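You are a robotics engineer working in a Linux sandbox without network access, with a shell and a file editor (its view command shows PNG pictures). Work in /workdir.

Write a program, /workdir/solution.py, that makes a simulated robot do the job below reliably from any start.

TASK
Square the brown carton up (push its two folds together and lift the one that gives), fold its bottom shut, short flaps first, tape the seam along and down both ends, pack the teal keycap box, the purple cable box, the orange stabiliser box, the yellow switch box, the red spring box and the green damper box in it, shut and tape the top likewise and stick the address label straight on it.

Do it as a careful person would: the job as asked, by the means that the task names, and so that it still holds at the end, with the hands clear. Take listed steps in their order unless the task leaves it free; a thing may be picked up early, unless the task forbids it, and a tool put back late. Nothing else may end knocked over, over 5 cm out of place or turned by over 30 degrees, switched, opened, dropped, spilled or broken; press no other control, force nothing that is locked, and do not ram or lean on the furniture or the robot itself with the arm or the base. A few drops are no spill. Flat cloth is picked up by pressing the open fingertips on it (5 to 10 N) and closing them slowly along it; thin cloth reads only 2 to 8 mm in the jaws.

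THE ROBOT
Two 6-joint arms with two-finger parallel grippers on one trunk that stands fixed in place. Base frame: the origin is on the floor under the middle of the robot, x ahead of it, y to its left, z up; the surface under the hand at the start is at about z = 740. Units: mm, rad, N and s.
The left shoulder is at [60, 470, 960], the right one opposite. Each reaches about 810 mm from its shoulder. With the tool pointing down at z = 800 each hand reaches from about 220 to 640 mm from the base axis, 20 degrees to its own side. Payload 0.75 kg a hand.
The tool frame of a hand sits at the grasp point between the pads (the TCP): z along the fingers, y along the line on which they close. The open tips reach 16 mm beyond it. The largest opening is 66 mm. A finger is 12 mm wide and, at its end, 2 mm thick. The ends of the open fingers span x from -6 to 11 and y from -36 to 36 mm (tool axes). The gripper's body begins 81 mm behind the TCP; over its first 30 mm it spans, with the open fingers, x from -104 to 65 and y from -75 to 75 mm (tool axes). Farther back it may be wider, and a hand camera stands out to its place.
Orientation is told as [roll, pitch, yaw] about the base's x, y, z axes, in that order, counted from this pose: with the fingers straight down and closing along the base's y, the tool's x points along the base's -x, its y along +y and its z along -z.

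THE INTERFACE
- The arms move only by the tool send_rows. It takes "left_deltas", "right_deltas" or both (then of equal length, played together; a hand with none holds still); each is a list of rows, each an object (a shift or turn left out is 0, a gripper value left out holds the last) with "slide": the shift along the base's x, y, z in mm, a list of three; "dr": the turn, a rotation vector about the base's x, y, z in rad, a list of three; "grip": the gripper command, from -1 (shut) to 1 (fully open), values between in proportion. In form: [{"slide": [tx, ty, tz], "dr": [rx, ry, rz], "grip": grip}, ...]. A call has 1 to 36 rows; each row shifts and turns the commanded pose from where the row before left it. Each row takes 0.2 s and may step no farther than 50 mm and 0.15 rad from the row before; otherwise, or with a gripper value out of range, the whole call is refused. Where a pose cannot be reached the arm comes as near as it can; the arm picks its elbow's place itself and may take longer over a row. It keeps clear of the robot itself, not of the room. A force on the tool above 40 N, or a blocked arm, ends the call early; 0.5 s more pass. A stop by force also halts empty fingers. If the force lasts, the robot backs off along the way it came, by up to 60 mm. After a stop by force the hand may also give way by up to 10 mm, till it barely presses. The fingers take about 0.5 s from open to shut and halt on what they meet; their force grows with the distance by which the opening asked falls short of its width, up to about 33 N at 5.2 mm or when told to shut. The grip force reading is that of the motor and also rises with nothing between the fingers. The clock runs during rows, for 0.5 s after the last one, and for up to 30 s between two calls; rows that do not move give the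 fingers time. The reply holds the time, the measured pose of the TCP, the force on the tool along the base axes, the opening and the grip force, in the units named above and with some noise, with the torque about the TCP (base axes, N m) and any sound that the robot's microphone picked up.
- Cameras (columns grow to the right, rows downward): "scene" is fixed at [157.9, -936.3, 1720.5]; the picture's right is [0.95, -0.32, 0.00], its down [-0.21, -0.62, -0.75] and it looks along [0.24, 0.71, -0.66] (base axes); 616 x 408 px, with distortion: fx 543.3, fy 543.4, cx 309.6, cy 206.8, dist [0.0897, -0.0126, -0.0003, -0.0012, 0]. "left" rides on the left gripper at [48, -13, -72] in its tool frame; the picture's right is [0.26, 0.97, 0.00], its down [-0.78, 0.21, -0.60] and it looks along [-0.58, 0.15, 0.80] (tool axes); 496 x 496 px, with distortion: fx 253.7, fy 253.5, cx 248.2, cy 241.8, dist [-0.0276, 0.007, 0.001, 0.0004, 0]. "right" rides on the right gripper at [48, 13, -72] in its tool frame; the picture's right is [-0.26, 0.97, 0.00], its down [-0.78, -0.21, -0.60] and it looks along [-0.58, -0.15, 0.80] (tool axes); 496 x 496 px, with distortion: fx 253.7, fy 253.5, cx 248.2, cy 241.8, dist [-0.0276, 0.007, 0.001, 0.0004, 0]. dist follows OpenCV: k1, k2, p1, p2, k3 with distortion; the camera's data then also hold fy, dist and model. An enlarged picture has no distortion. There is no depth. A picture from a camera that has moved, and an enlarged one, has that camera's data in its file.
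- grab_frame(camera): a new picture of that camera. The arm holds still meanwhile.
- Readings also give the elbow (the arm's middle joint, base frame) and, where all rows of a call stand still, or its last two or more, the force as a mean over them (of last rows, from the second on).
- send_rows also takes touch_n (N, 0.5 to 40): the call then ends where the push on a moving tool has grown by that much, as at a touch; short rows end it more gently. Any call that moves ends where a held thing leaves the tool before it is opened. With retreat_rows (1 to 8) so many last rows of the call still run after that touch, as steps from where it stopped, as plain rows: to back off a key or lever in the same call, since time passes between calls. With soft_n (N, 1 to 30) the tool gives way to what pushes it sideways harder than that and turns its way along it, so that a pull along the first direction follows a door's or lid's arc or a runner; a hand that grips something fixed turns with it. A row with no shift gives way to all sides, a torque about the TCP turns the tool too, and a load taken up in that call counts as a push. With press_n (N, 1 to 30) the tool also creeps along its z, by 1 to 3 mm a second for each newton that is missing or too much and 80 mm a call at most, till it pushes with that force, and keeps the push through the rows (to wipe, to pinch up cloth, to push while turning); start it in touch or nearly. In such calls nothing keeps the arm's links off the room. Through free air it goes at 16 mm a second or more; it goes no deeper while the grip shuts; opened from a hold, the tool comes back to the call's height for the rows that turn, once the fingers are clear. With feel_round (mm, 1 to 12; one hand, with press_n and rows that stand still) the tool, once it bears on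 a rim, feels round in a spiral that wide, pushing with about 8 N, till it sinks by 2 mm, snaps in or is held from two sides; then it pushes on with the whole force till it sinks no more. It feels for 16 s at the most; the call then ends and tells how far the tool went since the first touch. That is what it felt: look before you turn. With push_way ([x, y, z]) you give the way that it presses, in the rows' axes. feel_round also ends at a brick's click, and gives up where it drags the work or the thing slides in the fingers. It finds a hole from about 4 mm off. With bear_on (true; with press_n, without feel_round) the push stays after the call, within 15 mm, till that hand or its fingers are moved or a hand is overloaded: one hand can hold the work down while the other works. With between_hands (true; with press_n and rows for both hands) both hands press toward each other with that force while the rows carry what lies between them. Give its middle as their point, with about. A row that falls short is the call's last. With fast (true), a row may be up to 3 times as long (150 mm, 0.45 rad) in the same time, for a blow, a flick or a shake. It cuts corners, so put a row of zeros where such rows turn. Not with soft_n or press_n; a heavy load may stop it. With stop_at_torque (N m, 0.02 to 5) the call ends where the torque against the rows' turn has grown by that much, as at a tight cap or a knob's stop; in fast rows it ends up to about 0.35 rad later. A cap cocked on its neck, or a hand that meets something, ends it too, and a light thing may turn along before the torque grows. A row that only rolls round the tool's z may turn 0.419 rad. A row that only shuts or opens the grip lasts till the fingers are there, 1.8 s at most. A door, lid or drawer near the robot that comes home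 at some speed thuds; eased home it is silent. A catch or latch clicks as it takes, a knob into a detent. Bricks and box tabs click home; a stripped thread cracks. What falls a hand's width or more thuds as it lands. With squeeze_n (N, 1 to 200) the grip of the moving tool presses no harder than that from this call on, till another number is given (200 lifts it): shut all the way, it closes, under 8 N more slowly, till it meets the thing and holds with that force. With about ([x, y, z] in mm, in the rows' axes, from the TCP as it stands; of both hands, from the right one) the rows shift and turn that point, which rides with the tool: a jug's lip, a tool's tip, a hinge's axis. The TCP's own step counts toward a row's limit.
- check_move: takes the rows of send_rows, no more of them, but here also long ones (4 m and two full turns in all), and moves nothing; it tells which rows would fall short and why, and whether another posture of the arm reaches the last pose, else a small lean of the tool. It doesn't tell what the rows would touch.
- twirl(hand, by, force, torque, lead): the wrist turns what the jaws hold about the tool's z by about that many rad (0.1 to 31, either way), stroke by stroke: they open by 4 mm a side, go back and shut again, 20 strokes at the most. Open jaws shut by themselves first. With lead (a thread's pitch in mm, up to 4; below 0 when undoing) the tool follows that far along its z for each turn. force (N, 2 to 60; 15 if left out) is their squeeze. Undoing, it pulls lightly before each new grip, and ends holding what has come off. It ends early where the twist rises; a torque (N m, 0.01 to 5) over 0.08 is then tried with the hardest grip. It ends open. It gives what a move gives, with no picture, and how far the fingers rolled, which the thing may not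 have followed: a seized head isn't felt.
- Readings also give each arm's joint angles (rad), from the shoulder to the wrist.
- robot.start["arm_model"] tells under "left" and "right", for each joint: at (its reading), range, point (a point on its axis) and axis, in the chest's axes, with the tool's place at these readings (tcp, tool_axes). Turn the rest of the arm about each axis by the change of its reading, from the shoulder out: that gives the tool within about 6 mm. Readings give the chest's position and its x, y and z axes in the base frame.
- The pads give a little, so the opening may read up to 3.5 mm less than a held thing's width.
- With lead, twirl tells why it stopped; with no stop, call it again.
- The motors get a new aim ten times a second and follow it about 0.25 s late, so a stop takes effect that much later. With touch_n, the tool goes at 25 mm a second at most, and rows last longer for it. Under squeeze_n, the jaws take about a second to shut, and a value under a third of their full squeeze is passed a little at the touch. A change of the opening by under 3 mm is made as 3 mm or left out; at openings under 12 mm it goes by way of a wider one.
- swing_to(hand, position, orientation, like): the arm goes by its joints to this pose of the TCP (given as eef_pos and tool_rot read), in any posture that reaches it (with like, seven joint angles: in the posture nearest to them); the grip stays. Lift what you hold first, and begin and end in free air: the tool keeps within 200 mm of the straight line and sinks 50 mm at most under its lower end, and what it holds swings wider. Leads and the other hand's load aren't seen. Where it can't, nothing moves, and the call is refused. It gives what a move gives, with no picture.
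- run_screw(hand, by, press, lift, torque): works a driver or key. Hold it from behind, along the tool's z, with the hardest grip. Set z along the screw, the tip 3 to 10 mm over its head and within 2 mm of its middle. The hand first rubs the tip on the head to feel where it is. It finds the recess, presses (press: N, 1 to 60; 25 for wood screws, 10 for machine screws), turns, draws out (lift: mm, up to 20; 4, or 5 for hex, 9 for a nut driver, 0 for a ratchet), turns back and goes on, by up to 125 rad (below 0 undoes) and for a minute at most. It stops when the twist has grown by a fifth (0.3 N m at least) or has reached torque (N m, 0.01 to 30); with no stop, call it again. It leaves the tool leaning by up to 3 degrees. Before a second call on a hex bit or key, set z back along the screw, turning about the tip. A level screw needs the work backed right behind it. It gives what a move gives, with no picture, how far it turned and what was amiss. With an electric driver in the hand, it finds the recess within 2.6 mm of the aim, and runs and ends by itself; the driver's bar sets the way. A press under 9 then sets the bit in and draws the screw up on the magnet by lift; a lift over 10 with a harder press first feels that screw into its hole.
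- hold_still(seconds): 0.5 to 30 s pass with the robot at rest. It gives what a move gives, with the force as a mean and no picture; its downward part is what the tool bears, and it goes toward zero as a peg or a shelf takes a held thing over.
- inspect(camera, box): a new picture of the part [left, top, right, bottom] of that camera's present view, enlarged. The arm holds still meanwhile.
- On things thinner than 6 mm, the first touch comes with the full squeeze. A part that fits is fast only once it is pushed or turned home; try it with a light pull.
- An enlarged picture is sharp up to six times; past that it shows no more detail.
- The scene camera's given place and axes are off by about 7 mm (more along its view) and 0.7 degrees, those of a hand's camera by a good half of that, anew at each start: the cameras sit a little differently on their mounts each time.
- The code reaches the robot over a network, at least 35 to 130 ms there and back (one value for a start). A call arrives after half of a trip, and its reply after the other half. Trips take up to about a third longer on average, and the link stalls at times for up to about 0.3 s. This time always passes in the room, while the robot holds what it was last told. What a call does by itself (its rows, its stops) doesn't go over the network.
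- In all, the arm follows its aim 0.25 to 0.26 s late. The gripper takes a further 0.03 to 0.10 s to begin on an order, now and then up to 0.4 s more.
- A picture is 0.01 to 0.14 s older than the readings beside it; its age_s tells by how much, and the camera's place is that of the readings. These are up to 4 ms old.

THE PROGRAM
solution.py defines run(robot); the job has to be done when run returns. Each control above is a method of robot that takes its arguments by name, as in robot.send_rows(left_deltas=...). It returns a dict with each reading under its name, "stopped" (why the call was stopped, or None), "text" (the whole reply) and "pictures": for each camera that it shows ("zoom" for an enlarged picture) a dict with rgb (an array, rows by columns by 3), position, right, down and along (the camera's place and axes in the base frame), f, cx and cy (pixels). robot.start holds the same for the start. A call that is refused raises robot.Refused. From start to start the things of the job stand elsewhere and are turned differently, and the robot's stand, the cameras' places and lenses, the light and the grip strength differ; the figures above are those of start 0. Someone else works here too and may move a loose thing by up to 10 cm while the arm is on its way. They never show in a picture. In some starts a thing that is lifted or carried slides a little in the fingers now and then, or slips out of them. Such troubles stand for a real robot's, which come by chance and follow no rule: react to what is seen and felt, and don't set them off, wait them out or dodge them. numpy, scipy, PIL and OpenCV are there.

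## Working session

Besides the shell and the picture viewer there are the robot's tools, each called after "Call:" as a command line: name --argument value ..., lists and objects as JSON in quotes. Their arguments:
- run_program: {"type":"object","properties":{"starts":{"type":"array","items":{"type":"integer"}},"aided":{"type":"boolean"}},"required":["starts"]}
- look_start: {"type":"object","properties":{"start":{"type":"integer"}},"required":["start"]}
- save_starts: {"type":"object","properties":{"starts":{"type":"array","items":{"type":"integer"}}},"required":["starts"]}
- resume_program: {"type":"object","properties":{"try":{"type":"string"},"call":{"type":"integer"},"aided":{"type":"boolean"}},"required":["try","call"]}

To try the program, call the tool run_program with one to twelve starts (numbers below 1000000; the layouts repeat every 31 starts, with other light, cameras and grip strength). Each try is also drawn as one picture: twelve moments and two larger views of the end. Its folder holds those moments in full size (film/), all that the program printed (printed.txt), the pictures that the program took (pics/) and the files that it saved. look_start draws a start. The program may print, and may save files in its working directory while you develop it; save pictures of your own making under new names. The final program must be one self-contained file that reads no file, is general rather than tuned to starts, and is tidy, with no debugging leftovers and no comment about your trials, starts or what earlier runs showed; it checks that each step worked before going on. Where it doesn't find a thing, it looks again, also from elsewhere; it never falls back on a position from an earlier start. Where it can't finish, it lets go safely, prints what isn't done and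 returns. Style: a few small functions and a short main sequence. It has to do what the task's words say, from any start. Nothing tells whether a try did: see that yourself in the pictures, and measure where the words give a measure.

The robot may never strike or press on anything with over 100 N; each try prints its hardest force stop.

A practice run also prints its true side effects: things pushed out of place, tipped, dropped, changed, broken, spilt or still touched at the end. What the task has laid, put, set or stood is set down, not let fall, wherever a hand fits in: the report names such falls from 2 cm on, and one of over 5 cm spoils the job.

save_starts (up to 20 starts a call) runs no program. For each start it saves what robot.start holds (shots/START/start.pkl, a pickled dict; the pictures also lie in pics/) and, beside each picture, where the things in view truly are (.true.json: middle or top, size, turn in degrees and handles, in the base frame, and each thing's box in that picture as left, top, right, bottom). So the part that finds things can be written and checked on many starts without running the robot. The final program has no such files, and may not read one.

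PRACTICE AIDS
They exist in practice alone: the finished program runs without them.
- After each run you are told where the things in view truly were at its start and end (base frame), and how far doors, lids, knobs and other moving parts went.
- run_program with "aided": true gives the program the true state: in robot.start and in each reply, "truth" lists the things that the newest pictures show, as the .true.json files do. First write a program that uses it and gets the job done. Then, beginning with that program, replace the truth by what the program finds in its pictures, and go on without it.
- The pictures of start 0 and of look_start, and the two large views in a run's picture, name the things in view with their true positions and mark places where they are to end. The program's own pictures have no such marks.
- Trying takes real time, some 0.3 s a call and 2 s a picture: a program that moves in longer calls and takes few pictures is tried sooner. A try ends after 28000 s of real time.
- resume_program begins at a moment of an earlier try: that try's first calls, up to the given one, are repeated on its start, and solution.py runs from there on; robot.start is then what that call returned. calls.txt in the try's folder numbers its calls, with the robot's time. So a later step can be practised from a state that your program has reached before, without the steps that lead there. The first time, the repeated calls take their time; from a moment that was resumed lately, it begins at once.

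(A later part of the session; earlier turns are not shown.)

Call:
run_program --starts '[368,319]'

```text
start 368: the program ran to its end; ended at 941 s after 372 calls; force stops 0; side effects: none; picture: runs/114_start368/film.png
truly, at the start (base frame, mm): brown carton middle [467.0, 133.0, 742.0], turned -82.0 degrees; teal keycap box middle [456.0, 323.0, 758.0], turned -104.0 degrees; brown carton inside top [425.0, 127.0, 823.0], turned -82.0 degrees; purple cable box middle [501.0, 482.0, 758.0], turned -109.0 degrees; orange stabiliser box middle [617.0, 473.0, 758.0], turned 70.0 degrees; yellow switch box middle [407.0, 524.0, 758.0], turned 102.0 degrees; red spring box middle [666.0, 342.0, 758.0], turned 72.0 degrees; green damper box middle [576.0, 333.0, 758.0], turned -73.0 degrees; address label middle [672.0, -391.0, 815.0], turned -74.0 degrees; brown carton back bottom flap middle [401.0, -38.0, 751.0], turned to 0.0 degrees (shut 90.0, open 0.0); brown carton front bottom flap middle [379.0, 121.0, 742.0], turned to 0.0 degrees (shut 90.0, open 0.0); brown carton left bottom flap middle [378.0, 156.0, 748.0], turned to 0.0 degrees (shut 90.0, open 0.0); brown carton back wall middle [489.0, -25.0, 751.0], turned to 178.0 degrees (shut 90.0, open 0.0); brown carton left wall middle [462.0, 168.0, 748.0], turned to 2.0 degrees (shut 90.0, open 0.0); brown carton back top flap middle [577.0, -13.0, 751.0], turned to 0.0 degrees (shut 90.0, open 0.0); brown carton front top flap middle [555.0, 145.0, 742.0], turned to 0.0 degrees (shut 90.0, open 0.0)
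truly, at the end (base frame, mm): brown carton middle [341.0, -48.0, 790.0], turned 153.0 degrees; address label middle [382.0, -17.0, 840.0], turned -117.0 degrees
truly, parts that move: brown carton back bottom flap turns from 90 (shut) to 0 (open) degrees: 0 at the start, -2 to 90.3 on the way, 90 at the end; brown carton front bottom flap turns from 90 (shut) to 0 (open) degrees: 0 at the start, 0 to 90.3 on the way, 90 at the end; brown carton left bottom flap turns from 90 (shut) to 0 (open) degrees: 0 at the start, 0 to 148.8 on the way, 89.7 at the end; brown carton back wall turns from 90 (shut) to 0 (open) degrees: 178 at the start, 45 to 178 on the way, 92.4 at the end; brown carton left wall turns from 90 (shut) to 0 (open) degrees: 2 at the start, 2 to 95.7 on the way, 87.6 at the end; brown carton back top flap turns from 90 (shut) to 0 (open) degrees: 0 at the start, -96.8 to 90.3 on the way, 90.1 at the end; brown carton front top flap turns from 90 (shut) to 0 (open) degrees: 0 at the start, -97.8 to 90.3 on the way, 90.1 at the end; brown carton left top flap turns from 90 (shut) to 0 (open) degrees: 0 at the start, 0 to 100 on the way, 89.8 at the end
The carton is packed, taped and labelled.

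start 319: the program ran to its end; ended at 1019 s after 402 calls; force stops 0; side effects: none; picture: runs/114_start319/film.png
truly, at the start (base frame, mm): brown carton middle [491.0, 56.0, 742.0], turned -91.0 degrees; teal keycap box middle [439.0, 377.0, 758.0], turned 175.0 degrees; brown carton inside top [449.0, 56.0, 823.0], turned -91.0 degrees; purple cable box middle [605.0, 246.0, 758.0], turned -55.0 degrees; orange stabiliser box middle [719.0, 221.0, 758.0], turned 3.0 degrees; yellow switch box middle [461.0, 303.0, 758.0], turned 75.0 degrees; red spring box middle [691.0, 366.0, 758.0], turned -70.0 degrees; green damper box middle [568.0, 365.0, 758.0], turned -76.0 degrees; address label middle [607.0, -487.0, 815.0], turned -82.0 degrees; brown carton back bottom flap middle [400.0, -103.0, 751.0], turned to 0.0 degrees (shut 90.0, open 0.0); brown carton right bottom flap middle [404.0, -138.0, 745.0], turned to -0.0 degrees (shut 90.0, open 0.0); brown carton back wall middle [489.0, -104.0, 751.0], turned to 178.0 degrees (shut 90.0, open 0.0); brown carton front bottom flap middle [402.0, 57.0, 742.0], turned to 0.0 degrees (shut 90.0, open 0.0); brown carton left bottom flap middle [406.0, 92.0, 748.0], turned to 0.0 degrees (shut 90.0, open 0.0); brown carton left wall middle [491.0, 91.0, 748.0], turned to 2.0 degrees (shut 90.0, open 0.0); brown carton back top flap middle [578.0, -105.0, 751.0], turned to 0.0 degrees (shut 90.0, open 0.0)
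truly, at the end (base frame, mm): brown carton middle [347.0, -41.0, 790.0], turned 156.0 degrees; address label middle [388.0, -11.0, 840.0], turned -114.0 degrees
truly, parts that move: brown carton back bottom flap turns from 90 (shut) to 0 (open) degrees: 0 at the start, -2.2 to 90.3 on the way, 90 at the end; brown carton right bottom flap turns from 90 (shut) to 0 (open) degrees: -0 at the start, -0 to 149.4 on the way, 89.7 at the end; brown carton back wall turns from 90 (shut) to 0 (open) degrees: 178 at the start, 45 to 178 on the way, 92.4 at the end; brown carton front bottom flap turns from 90 (shut) to 0 (open) degrees: 0 at the start, 0 to 90.3 on the way, 90 at the end; brown carton left bottom flap turns from 90 (shut) to 0 (open) degrees: 0 at the start, 0 to 148.5 on the way, 89.7 at the end; brown carton left wall turns from 90 (shut) to 0 (open) degrees: 2 at the start, 2 to 96.3 on the way, 87.6 at the end; brown carton back top flap turns from 90 (shut) to 0 (open) degrees: 0 at the start, -92.4 to 90.3 on the way, 90 at the end; brown carton left top flap turns from 90 (shut) to 0 (open) degrees: 0 at the start, -0.2 to 100 on the way, 89.9 at the end
The carton is packed, taped and labelled.
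```

```bash
cd /workdir; ls runs | tail -12; python3 tmp/ver.py 114_start368 114_start319 112_start316 112_start330; cat runs/114_start368/printed.txt | tail; ls runs/114_start368
```

```text
107_start340
108_start21
109_start21
110_start21
111_start21
112_start316
112_start328
112_start330
112_start337
113_start337
114_start319
114_start368
The carton is packed, taped and labelled.
calls.txt
film
film.png
pics
printed.txt
solution.py
```

View /workdir/tmp/m.png

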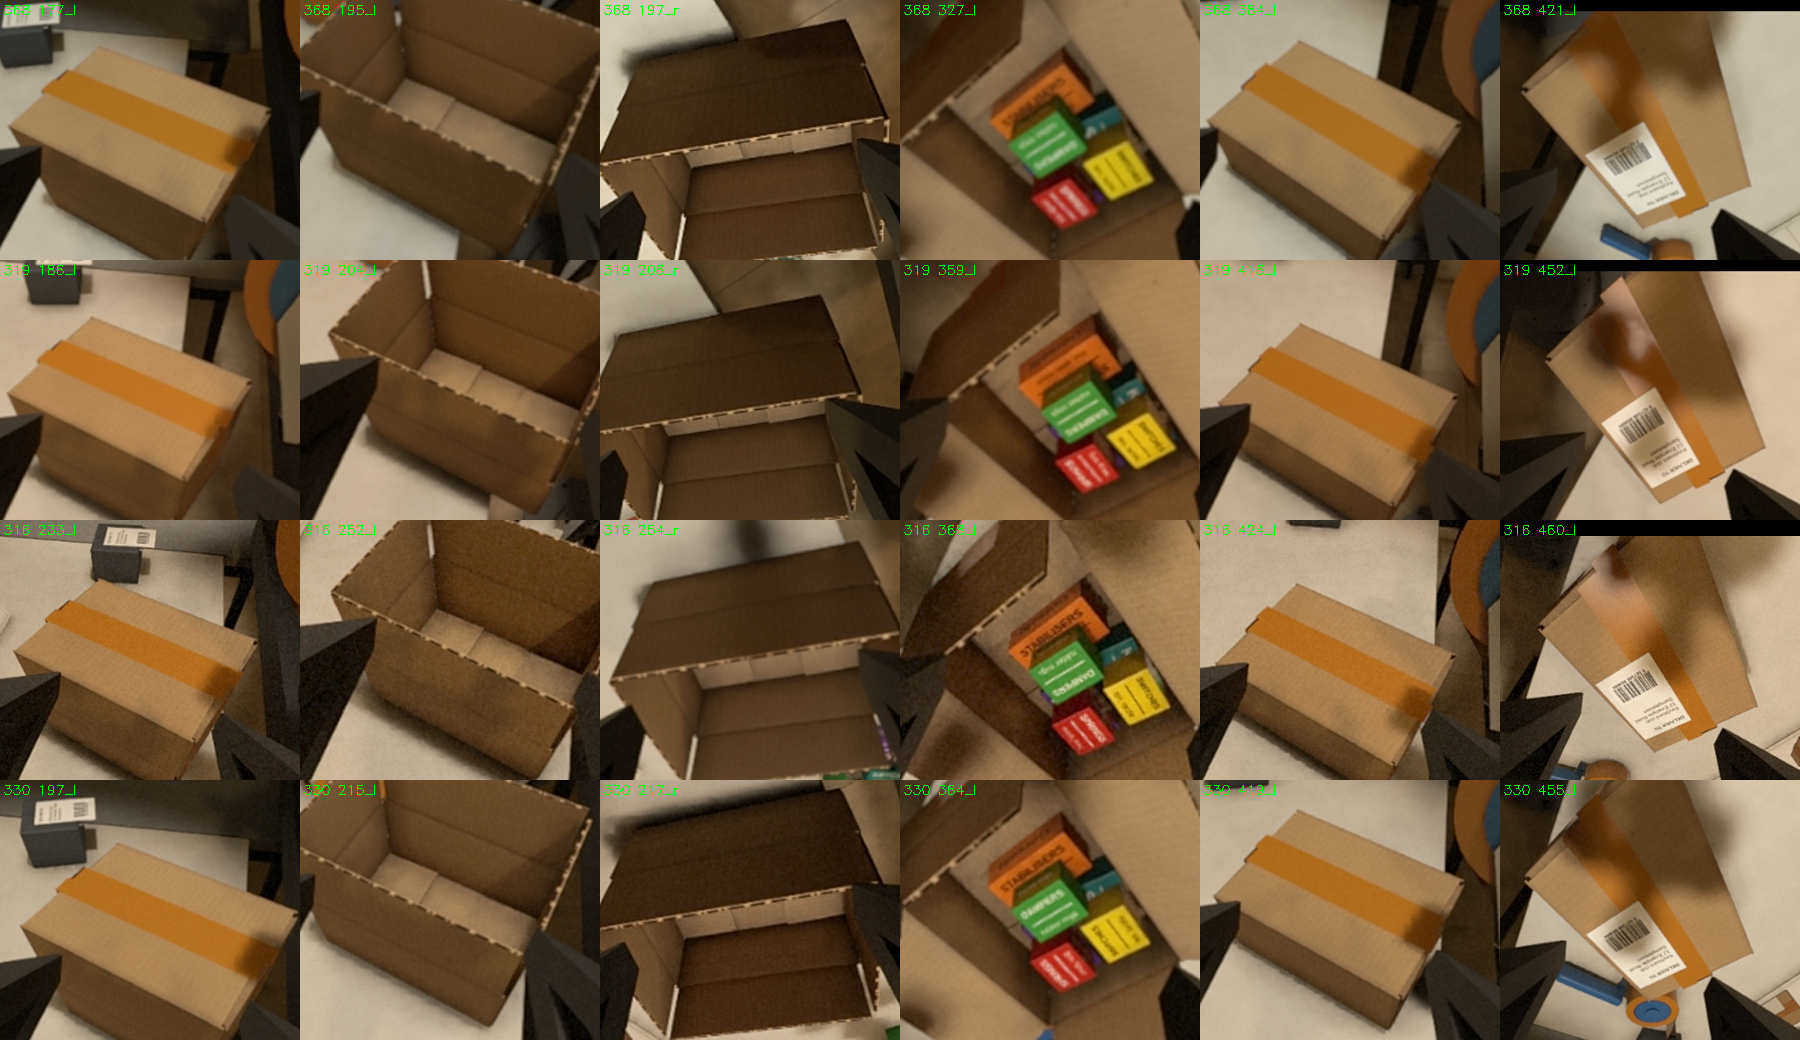

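View /workdir/runs/114_start368/film.png

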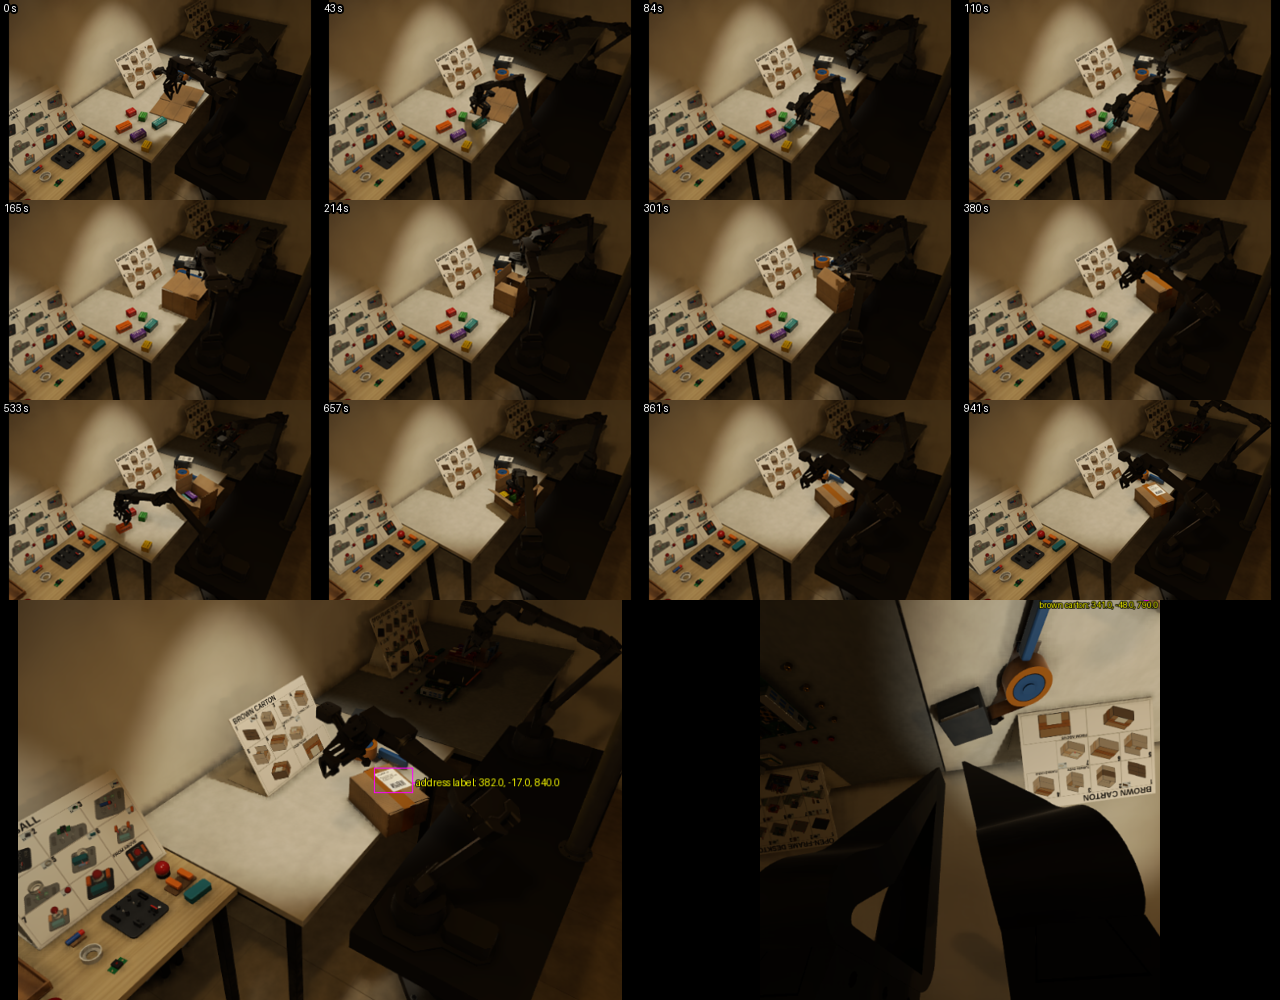

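Call:
run_program --starts '[334,317,371,312]'

```text
start 334: the program ran to its end; ended at 1026 s after 406 calls; force stops 0; side effects: none; picture: runs/115_start334/film.png
truly, at the start (base frame, mm): brown carton middle [476.0, -10.0, 742.0], turned -90.0 degrees; teal keycap box middle [359.0, 170.0, 758.0], turned 171.0 degrees; brown carton inside top [434.0, -10.0, 823.0], turned -90.0 degrees; purple cable box middle [666.0, 184.0, 758.0], turned 99.0 degrees; orange stabiliser box middle [342.0, 285.0, 758.0], turned 148.0 degrees; yellow switch box middle [416.0, 385.0, 758.0], turned -56.0 degrees; red spring box middle [486.0, 227.0, 758.0], turned 163.0 degrees; green damper box middle [574.0, 388.0, 758.0], turned -40.0 degrees; address label middle [561.0, -500.0, 815.0], turned -90.0 degrees; brown carton left bottom flap middle [391.0, 25.0, 748.0], turned to 0.0 degrees (shut 90.0, open 0.0); brown carton front bottom flap middle [387.0, -10.0, 742.0], turned to 0.0 degrees (shut 90.0, open 0.0); brown carton back bottom flap middle [387.0, -170.0, 751.0], turned to 0.0 degrees (shut 90.0, open 0.0); brown carton left wall middle [476.0, 25.0, 748.0], turned to 2.0 degrees (shut 90.0, open 0.0); brown carton right bottom flap middle [391.0, -205.0, 745.0], turned to -0.0 degrees (shut 90.0, open 0.0); brown carton back wall middle [476.0, -170.0, 751.0], turned to 178.0 degrees (shut 90.0, open 0.0); palm cover middle [591.0, 515.0, 752.0], turned -95.0 degrees
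truly, at the end (base frame, mm): brown carton middle [324.0, -51.0, 790.0], turned 155.0 degrees; address label middle [364.0, -24.0, 840.0], turned -115.0 degrees; blue tape gun middle [492.0, -357.0, 769.0], turned -2.0 degrees
truly, parts that move: brown carton left bottom flap turns from 90 (shut) to 0 (open) degrees: 0 at the start, 0 to 146.2 on the way, 89.7 at the end; brown carton front bottom flap turns from 90 (shut) to 0 (open) degrees: 0 at the start, 0 to 90.3 on the way, 90 at the end; brown carton back bottom flap turns from 90 (shut) to 0 (open) degrees: 0 at the start, -2 to 90.3 on the way, 90 at the end; brown carton left wall turns from 90 (shut) to 0 (open) degrees: 2 at the start, 2 to 97.5 on the way, 88.1 at the end; brown carton right bottom flap turns from 90 (shut) to 0 (open) degrees: -0 at the start, -0 to 148.9 on the way, 89.7 at the end; brown carton back wall turns from 90 (shut) to 0 (open) degrees: 178 at the start, 45 to 178 on the way, 91.9 at the end; brown carton right wall turns from 90 (shut) to 0 (open) degrees: 2 at the start, 2 to 135 on the way, 88.1 at the end; brown carton back top flap turns from 90 (shut) to 0 (open) degrees: 0 at the start, -96.7 to 90.3 on the way, 90.1 at the end
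The carton is packed, taped and labelled.

start 317: the program ran to its end; ended at 1154 s after 441 calls; force stops 0; side effects: none; picture: runs/115_start317/film.png
truly, at the start (base frame, mm): brown carton middle [461.0, 85.0, 742.0], turned -93.0 degrees; teal keycap box middle [363.0, 301.0, 758.0], turned 54.0 degrees; brown carton inside top [419.0, 87.0, 823.0], turned -93.0 degrees; purple cable box middle [485.0, 293.0, 758.0], turned 18.0 degrees; orange stabiliser box middle [662.0, 217.0, 758.0], turned 53.0 degrees; yellow switch box middle [504.0, 447.0, 758.0], turned -92.0 degrees; red spring box middle [359.0, 440.0, 758.0], turned -173.0 degrees; green damper box middle [619.0, 432.0, 758.0], turned 0.0 degrees; address label middle [453.0, -418.0, 815.0], turned -86.0 degrees; brown carton back bottom flap middle [364.0, -70.0, 751.0], turned to 0.0 degrees (shut 90.0, open 0.0); brown carton right bottom flap middle [366.0, -105.0, 745.0], turned to -0.0 degrees (shut 90.0, open 0.0); brown carton back wall middle [453.0, -75.0, 751.0], turned to 178.0 degrees (shut 90.0, open 0.0); brown carton front bottom flap middle [373.0, 89.0, 742.0], turned to 0.0 degrees (shut 90.0, open 0.0); brown carton left bottom flap middle [378.0, 124.0, 748.0], turned to 0.0 degrees (shut 90.0, open 0.0); brown carton right wall middle [451.0, -110.0, 745.0], turned to 2.0 degrees (shut 90.0, open 0.0); brown carton left wall middle [463.0, 120.0, 748.0], turned to 2.0 degrees (shut 90.0, open 0.0)
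truly, at the end (base frame, mm): brown carton middle [338.0, -61.0, 790.0], turned 154.0 degrees; address label middle [375.0, -37.0, 840.0], turned -116.0 degrees; label feeder middle [479.0, -416.0, 777.0], turned -86.0 degrees
truly, parts that move: brown carton back bottom flap turns from 90 (shut) to 0 (open) degrees: 0 at the start, -2 to 90.3 on the way, 90 at the end; brown carton right bottom flap turns from 90 (shut) to 0 (open) degrees: -0 at the start, -0 to 146.3 on the way, 89.7 at the end; brown carton back wall turns from 90 (shut) to 0 (open) degrees: 178 at the start, 45 to 178 on the way, 91.9 at the end; brown carton front bottom flap turns from 90 (shut) to 0 (open) degrees: 0 at the start, 0 to 90.3 on the way, 90 at the end; brown carton left bottom flap turns from 90 (shut) to 0 (open) degrees: 0 at the start, 0 to 149.4 on the way, 89.7 at the end; brown carton right wall turns from 90 (shut) to 0 (open) degrees: 2 at the start, 2 to 135 on the way, 88.1 at the end; brown carton left wall turns from 90 (shut) to 0 (open) degrees: 2 at the start, 2 to 97.8 on the way, 88.1 at the end; brown carton left top flap turns from 90 (shut) to 0 (open) degrees: 0 at the start, 0 to 100.1 on the way, 90 at the end
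Mishap: the carton is not turned over
Mishap: the carton is not turned over
The carton is packed, taped and labelled.

start 371: the program ran to its end; ended at 1202 s after 535 calls; force stops 1, the hardest at 40 N; side effects: none; picture: runs/115_start371/film.png
truly, at the start (base frame, mm): brown carton middle [456.0, 85.0, 742.0], turned -86.0 degrees; teal keycap box middle [375.0, 269.0, 758.0], turned -9.0 degrees; brown carton inside top [414.0, 82.0, 823.0], turned -86.0 degrees; purple cable box middle [651.0, 231.0, 758.0], turned 115.0 degrees; orange stabiliser box middle [547.0, 261.0, 758.0], turned -1.0 degrees; yellow switch box middle [697.0, 404.0, 758.0], turned -2.0 degrees; red spring box middle [541.0, 370.0, 758.0], turned -39.0 degrees; green damper box middle [444.0, 361.0, 758.0], turned 109.0 degrees; address label middle [622.0, -411.0, 815.0], turned -101.0 degrees; brown carton back bottom flap middle [377.0, -80.0, 751.0], turned to 0.0 degrees (shut 90.0, open 0.0); brown carton front bottom flap middle [367.0, 79.0, 742.0], turned to 0.0 degrees (shut 90.0, open 0.0); brown carton left bottom flap middle [369.0, 115.0, 748.0], turned to 0.0 degrees (shut 90.0, open 0.0); brown carton back wall middle [466.0, -75.0, 751.0], turned to 178.0 degrees (shut 90.0, open 0.0); brown carton left wall middle [454.0, 120.0, 748.0], turned to 2.0 degrees (shut 90.0, open 0.0); brown carton back top flap middle [555.0, -69.0, 751.0], turned to 0.0 degrees (shut 90.0, open 0.0); brown carton front top flap middle [545.0, 91.0, 742.0], turned to 0.0 degrees (shut 90.0, open 0.0)
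truly, at the end (base frame, mm): brown carton middle [345.0, -28.0, 790.0], turned 137.0 degrees; purple cable box middle [433.0, -27.0, 765.0], turned -45.0 degrees; yellow switch box middle [466.0, 29.0, 810.0], turned 36.0 degrees; red spring box middle [433.0, -24.0, 801.0], turned 129.0 degrees; green damper box middle [390.0, 44.0, 799.0], turned 52.0 degrees; address label middle [622.0, -411.0, 815.0], turned -101.0 degrees; brown carton front top flap middle [347.0, -26.0, 879.0], turned to 3.4 degrees (shut 90.0, open 0.0); brown carton back top flap middle [435.0, 80.0, 872.0], turned to 34.5 degrees (shut 90.0, open 0.0); brown carton right top flap middle [343.0, 87.0, 834.0], turned to 89.8 degrees (shut 90.0, open 0.0); brown carton right wall middle [312.0, 114.0, 790.0], turned to 87.8 degrees (shut 90.0, open 0.0); brown carton back wall middle [451.0, 97.0, 790.0], turned to 92.2 degrees (shut 90.0, open 0.0); brown carton left top flap middle [453.0, -18.0, 840.0], turned to 82.4 degrees (shut 90.0, open 0.0); brown carton left wall middle [484.0, -44.0, 790.0], turned to 87.8 degrees (shut 90.0, open 0.0); brown carton front bottom flap middle [372.0, 2.0, 742.0], turned to 89.8 degrees (shut 90.0, open 0.0)
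truly, parts that move: brown carton back bottom flap turns from 90 (shut) to 0 (open) degrees: 0 at the start, -1.9 to 90.3 on the way, 89.8 at the end; brown carton front bottom flap turns from 90 (shut) to 0 (open) degrees: 0 at the start, 0 to 90.3 on the way, 89.8 at the end; brown carton left bottom flap turns from 90 (shut) to 0 (open) degrees: 0 at the start, 0 to 149 on the way, 89.7 at the end; brown carton back wall turns from 90 (shut) to 0 (open) degrees: 178 at the start, 45 to 178 on the way, 92.2 at the end; brown carton left wall turns from 90 (shut) to 0 (open) degrees: 2 at the start, 2 to 97.3 on the way, 87.8 at the end; brown carton back top flap turns from 90 (shut) to 0 (open) degrees: 0 at the start, -96.6 to 88.7 on the way, 34.5 at the end; brown carton front top flap turns from 90 (shut) to 0 (open) degrees: 0 at the start, -95.9 to 87.7 on the way, 3.4 at the end; brown carton left top flap turns from 90 (shut) to 0 (open) degrees: 0 at the start, 0 to 89.4 on the way, 82.4 at the end
Mishap: stopped in row 9 (left hand): the held thing left the tool
Mishap: the yellow thing has been moved
Mishap: a long flap is not folded
Mishap: stopped in row 19 (right hand): the force on the tool passed its limit at 40 N (the readings are from after the stop)
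Mishap: a long flap is not folded
Mishap: the left arm cannot reach [415. 159. 871.]
Mishap: the left arm cannot reach [415. 159. 871.]
Mishap: the carton is not as it should be
Mishap: the left arm cannot reach [415. 159. 871.]
Mishap: the left arm cannot reach [415. 159. 871.]
Mishap: the carton is not as it should be
Mishap: the left arm cannot reach [415. 159. 871.]
Not done: tape the top, put the tape gun back, stick the label on, smooth it down

start 312: the program ran to its end; ended at 1047 s after 407 calls; force stops 0; side effects: none; picture: runs/115_start312/film.png
truly, at the start (base frame, mm): brown carton middle [376.0, 165.0, 742.0], turned -85.0 degrees; teal keycap box middle [328.0, 344.0, 758.0], turned 179.0 degrees; brown carton inside top [334.0, 161.0, 823.0], turned -85.0 degrees; purple cable box middle [608.0, 115.0, 758.0], turned -82.0 degrees; orange stabiliser box middle [638.0, 228.0, 758.0], turned 23.0 degrees; yellow switch box middle [320.0, 410.0, 758.0], turned 163.0 degrees; red spring box middle [523.0, 438.0, 758.0], turned -42.0 degrees; green damper box middle [616.0, 514.0, 758.0], turned 168.0 degrees; address label middle [511.0, -350.0, 815.0], turned -90.0 degrees; brown carton back bottom flap middle [300.0, -2.0, 751.0], turned to 0.0 degrees (shut 90.0, open 0.0); brown carton back wall middle [388.0, 5.0, 751.0], turned to 178.0 degrees (shut 90.0, open 0.0); brown carton front bottom flap middle [287.0, 158.0, 742.0], turned to 0.0 degrees (shut 90.0, open 0.0); brown carton back top flap middle [477.0, 13.0, 751.0], turned to 0.0 degrees (shut 90.0, open 0.0); brown carton left bottom flap middle [288.0, 193.0, 748.0], turned to 0.0 degrees (shut 90.0, open 0.0); brown carton left wall middle [373.0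, 200.0, 748.0], turned to 2.0 degrees (shut 90.0, open 0.0); brown carton front top flap middle [464.0, 172.0, 742.0], turned to 0.0 degrees (shut 90.0, open 0.0)
truly, at the end (base frame, mm): brown carton middle [344.0, -46.0, 790.0], turned 159.0 degrees; address label middle [380.0, -12.0, 840.0], turned -111.0 degrees; label feeder middle [537.0, -350.0, 777.0], turned -90.0 degrees
truly, parts that move: brown carton back bottom flap turns from 90 (shut) to 0 (open) degrees: 0 at the start, -2.4 to 90.3 on the way, 90 at the end; brown carton back wall turns from 90 (shut) to 0 (open) degrees: 178 at the start, 45 to 178 on the way, 92.4 at the end; brown carton front bottom flap turns from 90 (shut) to 0 (open) degrees: 0 at the start, 0 to 90.3 on the way, 90 at the end; brown carton back top flap turns from 90 (shut) to 0 (open) degrees: 0 at the start, -96 to 90.3 on the way, 90.1 at the end; brown carton left bottom flap turns from 90 (shut) to 0 (open) degrees: 0 at the start, 0 to 148.5 on the way, 89.7 at the end; brown carton left wall turns from 90 (shut) to 0 (open) degrees: 2 at the start, 2 to 96.6 on the way, 87.6 at the end; brown carton front top flap turns from 90 (shut) to 0 (open) degrees: 0 at the start, -99 to 90.3 on the way, 90.2 at the end; brown carton left top flap turns from 90 (shut) to 0 (open) degrees: 0 at the start, -0.4 to 99.9 on the way, 89.9 at the end
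Mishap: the gun thing has been moved
The carton is packed, taped and labelled.
```

```bash
cd /workdir; cat replay.py | head -60; ls runs/115_start371/pics | tr '\n' ' '; cat tmp/cr.py
```

```text
"""development only: rebuild the job's states of a built-file run from its pictures"""
from harness import *
import harness,json,tools
class Stop(Exception): pass
class Re(Fake):
    def __init__(s,run):
        super().__init__(int(run.split('start')[1])%31); d=f'/workdir/runs/{run}/'
        s.pics=[f for f in sorted(glob.glob(d+'pics/*.png')) if not os.path.basename(f).startswith('000')]
        L=[l.split() for l in open(d+'calls.txt') if l[0].isdigit()]; s.grabs=[int(l[0]) for l in L if l[-1]=='grab_frame']; s.times={int(l[0]):float(l[1]) for l in L}; s.k=0
        assert len(s.grabs)==len(s.pics),(len(s.grabs),len(s.pics))
    def pic(s,k):
        p=json.load(open(s.pics[k][:-3]+'json')); p['rgb']=cv2.imread(s.pics[k])[...,::-1].copy(); return p,'left' if 'left' in s.pics[k][-10:] else 'right'
    def reply(s):
        r=super().reply(); r['time']=s.times.get(s.job.robot.n,0)
        for k in range(s.k,min(s.k+2,len(s.pics))):
            p,side=s.pic(k); a=getattr(s.job,side); T=camera_frame(p)@inverse(a.eye)
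            if np.linalg.norm(T[:3,3]-a.forward(a.goal)[:3,3])<14:
                Q=a.solutions(T)
                for q in Q: q[[3,5]]+=2*np.pi*np.round((a.goal-q)[[3,5]]/(2*np.pi))
                if not Q: continue
                q=min(Q,key=lambda q:np.abs(q-a.goal).sum())
                if np.abs(q-a.goal).max()>.25: continue
                r[side+'_eef_pos']=T[:3,3]; r[side+'_tool_rot']=Rotation.from_matrix(T[:3,:3]@np.diag([-1,1,-1])).as_euler('xyz'); r[side+'_joint angles']=np.insert(q,2,0); s.exact[side]=(k,q)
        return r
    exact={}
    def grab_frame(s,camera):
        if s.k>=len(s.pics): raise Stop
        p,side=s.pic(s.k); a=getattr(s.job,camera); T=camera_frame(p)@inverse(a.eye)
        if side!=camera or np.linalg.norm(T[:3,3]-a.forward(a.goal)[:3,3])>25: print('out of step at',s.pics[s.k],camera,T[:3,3].round(),a.forward(a.goal)[:3,3].round()); raise Stop
        Q=a.solutions(T)
        for q in Q: q[[3,5]]+=2*np.pi*np.round((a.goal-q)[[3,5]]/(2*np.pi))
        a.q=min(Q,key=lambda q:np.abs(q-a.goal).sum())
        r=s.reply(); r['pictures']={side:p}; s.job.robot.n=s.grabs[s.k]; s.k+=1; return r
    def check(s,*a): pass
class D(Dev):
    def see_carton(s,*arms):
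        c=Job.see_carton(s,*arms); s.say('  carton',s.robot.n,c.place.round(),'skew %.0f'%c.skew,c.flaps.round()); return c
    def keep(s): STATES[s.robot.n]=pickle.dumps({k:v for k,v in s.__dict__.items() if k not in('robot','reply','shots')})
if __name__=='__main__':
    run=sys.argv[1]; f=Re(run); j=D(Counted(f)); j.setup(); f.job=j; j.cam={k:v for k,v in f.start['pictures']['scene'].items() if k!='rgb'}
    os.chdir('/workdir/runs/'+run); play(j,range(22)); pickle.dump(STATES,open('states.pkl','wb'))
000_left.json 000_left.png 000_right.json 000_right.png 000_scene.json 000_scene.png 002_left.json 002_left.png 003_right.json 003_right.png 006_left.json 006_left.png 007_right.json 007_right.png 009_left.json 009_left.png 010_right.json 010_right.png 013_left.json 013_left.png 014_right.json 014_right.png 016_left.json 016_left.png 017_right.json 017_right.png 020_left.json 020_left.png 021_right.json 021_right.png 023_left.json 023_left.png 024_right.json 024_right.png 027_left.json 027_left.png 029_left.json 029_left.png 037_left.json 037_left.png 044_left.json 044_left.png 047_left.json 047_left.png 054_left.json 054_left.png 062_left.json 062_left.png 064_left.json 064_left.png 072_left.json 072_left.png 084_left.json 084_left.png 086_right.json 086_right.png 099_left.json 099_left.png 102_right.json 102_right.png 115_left.json 115_left.png 118_right.json 118_right.png 129_left.json 129_left.png 132_right.json 132_right.png 141_left.json 141_left.png 143_right.json 143_right.png 156_left.json 156_left.png 158_right.json 158_right.png 166_left.json 166_left.png 169_right.json 169_right.png 171_right.json 171_right.png 173_right.json 173_right.png 179_right.json 179_right.png 181_left.json 181_left.png 186_right.json 186_right.png 206_left.json 206_left.png 207_left.json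 207_left.png 211_right.json 211_right.png 224_left.json 224_left.png 227_right.json 227_right.png 236_left.json 236_left.png 238_right.json 238_right.png 240_left.json 240_left.png 242_left.json 242_left.png 248_right.json 248_right.png 252_left.json 252_left.png 258_left.json 258_left.png 260_left.json 260_left.png 267_left.json 267_left.png 273_left.json 273_left.png 275_left.json 275_left.png 281_right.json 281_right.png 284_left.json 284_left.png 291_left.json 291_left.png 293_left.json 293_left.png 299_right.json 299_right.png 301_left.json 301_left.png 308_left.json 308_left.png 310_left.json 310_left.png 316_left.json 316_left.png 322_left.json 322_left.png 324_left.json 324_left.png 331_left.json 331_left.png 333_right.json 333_right.png 335_left.json 335_left.png 337_left.json 337_left.png 339_left.json 339_left.png 341_left.json 341_left.png 343_left.json 343_left.png 347_left.json 347_left.png 349_right.json 349_right.png 351_left.json 351_left.png 353_left.json 353_left.png 359_right.json 359_right.png 362_left.json 362_left.png 369_left.json 369_left.png 371_left.json 371_left.png 377_right.json 377_right.png 379_left.json 379_left.png 385_left.json 385_left.png 387_left.json 387_left.png 394_right.json 394_right.png 396_left.json 396_left.png 402_left.json 402_left.png 404_right.json 404_right.png 421_left.json 421_left.png 423_right.json 423_right.png 425_left.json 425_left.png 427_right.json 427_right.png 429_left.json 429_left.png 431_right.json 431_right.png 433_left.json 433_left.png 435_right.json 435_right.png 437_left.json 437_left.png 439_right.json 439_right.png 441_left.json 441_left.png 443_right.json 443_right.png 445_left.json 445_left.png 447_right.json 447_right.png 455_left.json 455_left.png 457_right.json 457_right.png 459_left.json 459_left.png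 461_right.json 461_right.png 463_left.json 463_left.png 465_right.json 465_right.png 467_left.json 467_left.png 469_right.json 469_right.png 471_left.json 471_left.png 473_right.json 473_right.png 475_left.json 475_left.png 477_right.json 477_right.png 495_left.json 495_left.png 497_right.json 497_right.png 499_left.json 499_left.png 501_right.json 501_right.png 503_left.json 503_left.png 505_right.json 505_right.png 507_left.json 507_left.png 509_right.json 509_right.png 511_left.json 511_left.png 513_right.json 513_right.png 515_left.json 515_left.png 517_right.json 517_right.png 525_left.json 525_left.png 527_right.json 527_right.png 529_left.json 529_left.png 531_right.json 531_right.png 533_left.json 533_left.png 535_right.json 535_right.png 537_left.json 537_left.png 539_right.json 539_right.png 541_left.json 541_left.png 543_right.json 543_right.png 545_left.json 545_left.png 547_right.json 547_right.png 549_left.json 549_left.png 551_right.json 551_right.png 553_left.json 553_left.png 555_right.json 555_right.png 557_left.json 557_left.png 559_right.json 559_right.png 562_left.json 562_left.png 564_right.json 564_right.png 566_left.json 566_left.png 568_right.json 568_right.png 570_left.json 570_left.png 572_right.json 572_right.png 574_left.json 574_left.png 576_right.json 576_right.png 578_left.json 578_left.png 580_right.json 580_right.png 582_left.json 582_left.png 584_right.json 584_right.png 586_left.json 586_left.png 588_right.json 588_right.png import cv2,glob,numpy as np,sys,json,os
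def crop(f,pt,r=150,S=400):
    c=json.load(open(f[:-3]+'json')); x=np.array([c['right'],c['down'],c['along']])@(np.array(pt,float)-c['position']); u=x[:2]/x[2]*c['f']+[c['cx'],c['cy']]
    k=r*c['f']/x[2]; M=np.array([[S/2/k,0,S/2-u[0]*S/2/k],[0,S/2/k,S/2-u[1]*S/2/k]]); im=cv2.warpAffine(cv2.imread(f),M,(S,S),flags=cv2.INTER_CUBIC)
    im=(255*(im/255)**.6).astype(np.uint8); cv2.putText(im,os.path.basename(f)[:5],(3,14),0,.45,(0,255,0),1); return im
run,pt,r=sys.argv[1],eval(sys.argv[2]),float(sys.argv[3])
ims=[crop(glob.glob(f'/workdir/runs/{run}/pics/{int(n):03d}_*.png')[0],pt,r) for n in sys.argv[4].split(',')]
while len(ims)%3: ims.append(np.zeros_like(ims[0]))
cv2.imwrite('/workdir/tmp/m.png',np.vstack([np.hstack(ims[i:i+3]) for i in range(0,len(ims),3)]))
```

View /workdir/runs/115_start371/film.png

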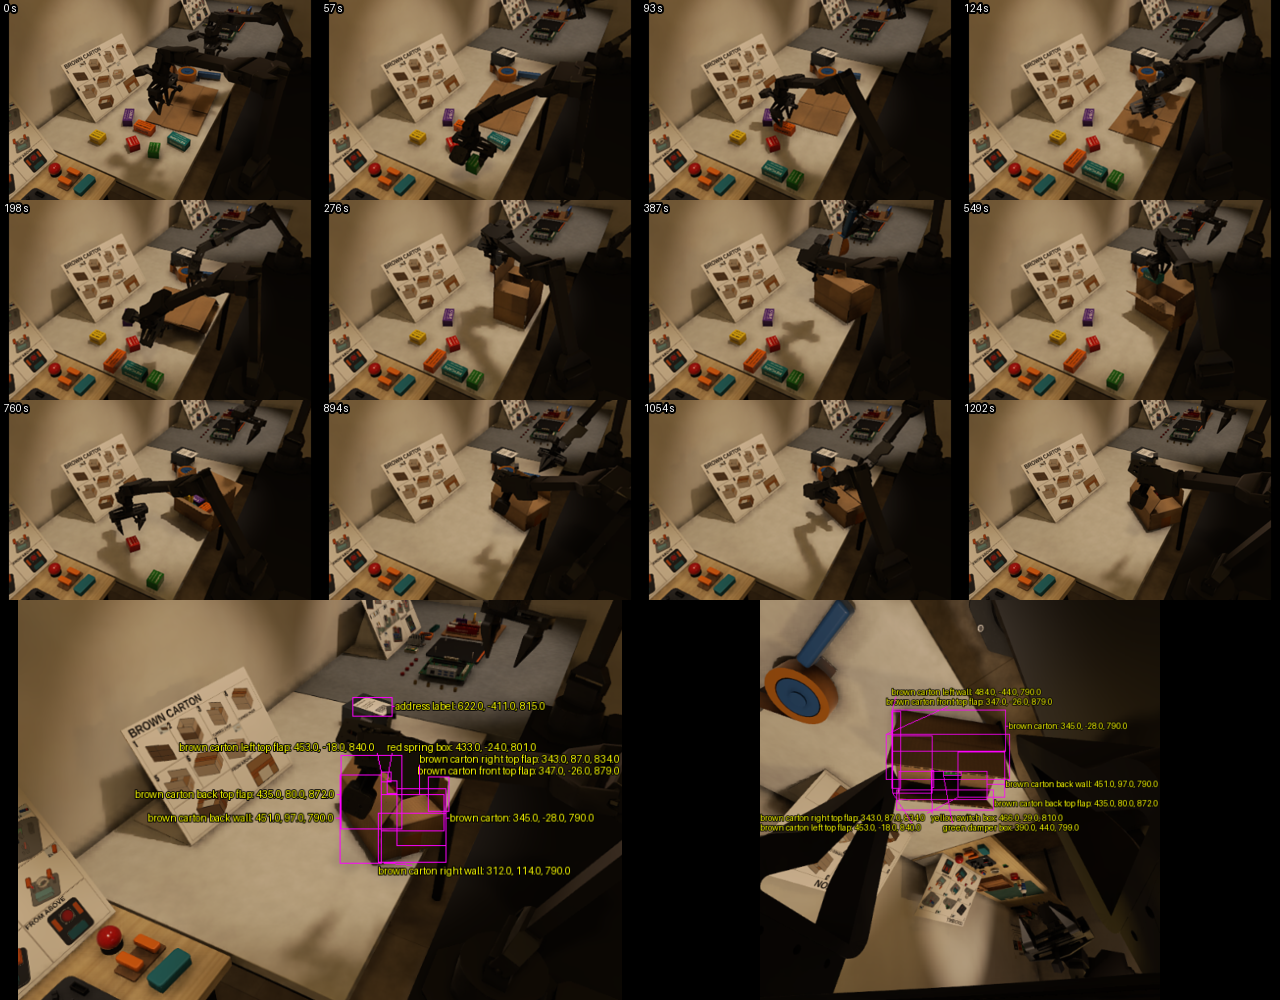

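```bash
cd /workdir; python3 tmp/cr.py 115_start371 "(364,26,800)" 130 331,333,359,362,377,379,394,396,402; cp tmp/m.png tmp/m1.png; python3 - <<'E'
import cv2,numpy as np,glob
ims=[]
for n in (322,324,335,337,339,341,343,347,349,351,353,362):
    f=glob.glob(f'/workdir/runs/115_start371/pics/{n:03d}_*.png')[0]; im=cv2.imread(f); im=(255*(im/255)**.7).astype(np.uint8); cv2.putText(im,f.split('/')[-1],(3,14),0,.5,(0,255,0),1); ims.append(cv2.resize(im,(450,450)))
cv2.imwrite('/workdir/tmp/m2.png',np.vstack([np.hstack(ims[i:i+4]) for i in range(0,12,4)]))
E
(time python3 replay.py 115_start371) 2>&1 | tail -50
```

```text
   24 == 0 look round done at call 21
   24 == 1 choose the places done at call 21
  110 == 2 make room done at call 63
  129   carton 70 [409. 141. 827. -88.] skew 2 [-0. -0.  0.  0.]
  139   feel right 3.0
  167   carton 82 [414. 152. 824. -87.] skew 18 [-0. -0.  0.  0.]
  208   carton 95 [424.  55. 825. -87.] skew 90 [-0. -0.  0.  0.]
  208 == 3 square the carton up done at call 95
  234   carton 107 [388.  22. 871. -90.] skew 88 [-1. -0.  1. -0.]
  234 == 4 stand it on its top done at call 107
  269   carton 116 [388.  21. 871. -90.] skew 88 [-1. 92.  1. 92.]
  269 == 5 fold the short flaps done at call 116
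  295   carton 129 [382. -20. 871. -22.] skew 88 [-0. 92.  0. 92.]
  328   carton 138 [379. -24. 871. -21.] skew 87 [53. 92. 52. 92.]
  328 == 6 fold the long flaps done at call 138
  346   seat gun [ 0.  1. -2.] [ 1. -6. -1.]
  348   carton 149 [380. -24. 872. -22.] skew 88 [51. 92. 52. 92.]
  422   carton 171 [388. -25. 873. -22.] skew 91 [90. 92. 90. 92.]
  427 == 7 tape the bottom done at call 173
  442   gun put aside [0. 0.] -10
  442 == 8 put the tape gun back done at call 179
  489   carton 189 [361.  22. 792. -20.] skew 90 [1. 2. 1. 2.]
  489 == 9 turn the carton over done at call 189
  525   carton 199 [361.  21. 795. -20.] skew 92 [-54.   3. -58.  -1.]
  525 == 10 open it wide done at call 199
  541   carton 209 [361.  22. 792. -20.] skew 92 [-55.   1. -57.  -1.]
  559 == 11 pack the teal box done at call 216
  597   carton 240 [364.  26. 790. -19.] skew 92 [-55.  -0. -53.  -1.]
  616 == 12 pack the purple box done at call 247
  631   carton 257 [364.  26. 788. -19.] skew 92 [-55.  -1. -52.  -1.]
  645 == 13 pack the orange box done at call 263
out of step at /workdir/runs/115_start371/pics/331_left.png right [ 252.  159. 1061.] [ 272. -134. 1074.]
  686 CRASH Stop() grab_frame:29 < g:19 < view:39 < look:34 < see_carton:120 < see_carton:37

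real	0m35.330s
user	0m35.882s
sys	0m0.555s
```

View /workdir/tmp/m1.png

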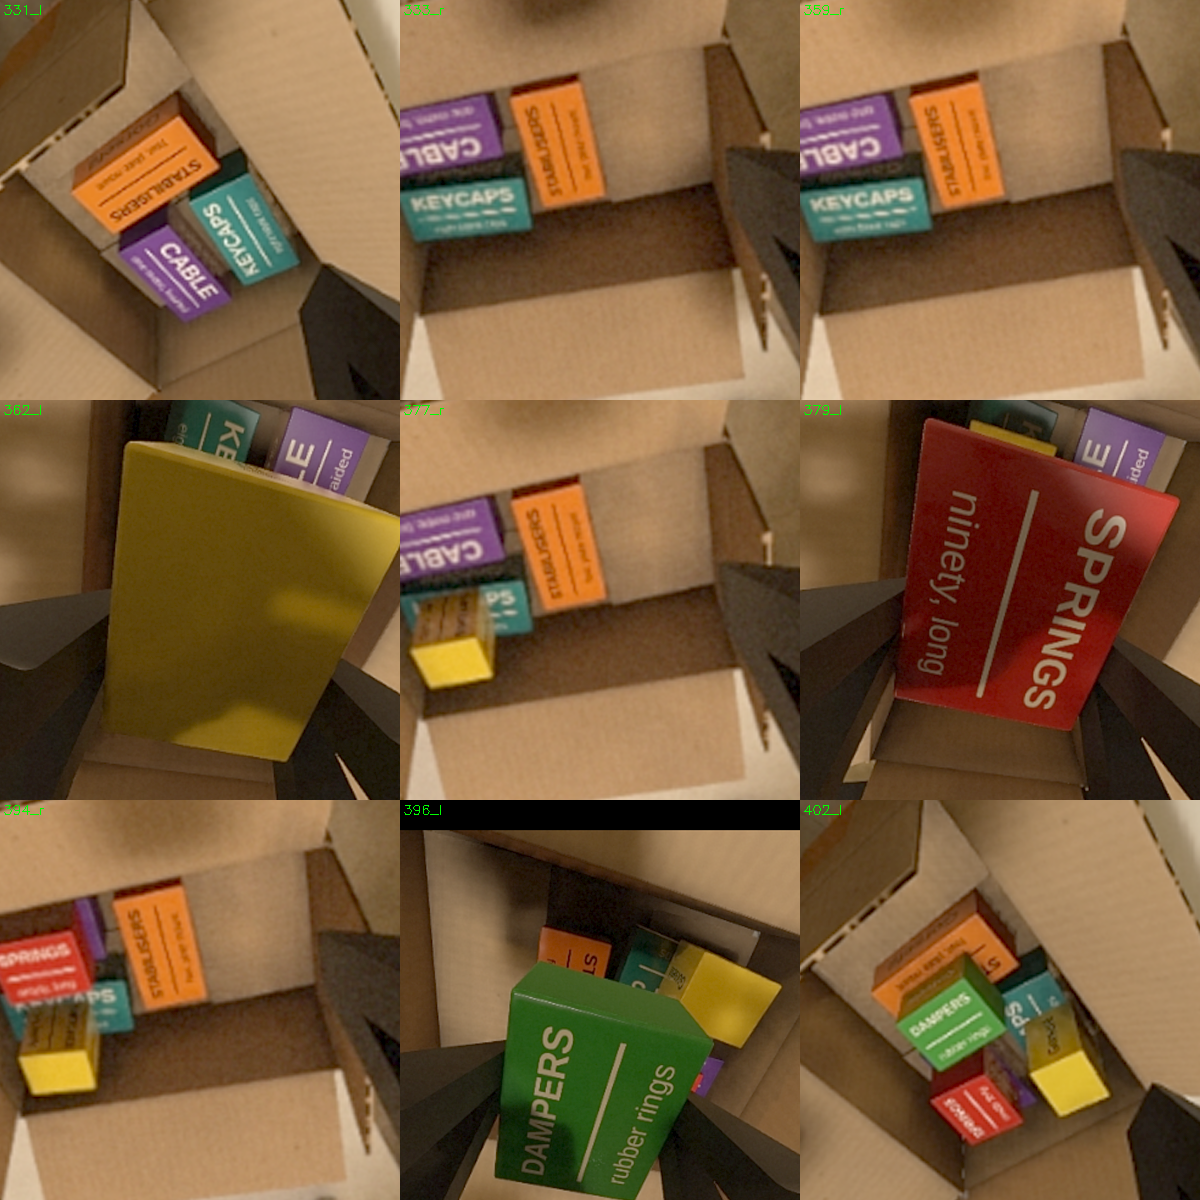

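View /workdir/tmp/m2.png

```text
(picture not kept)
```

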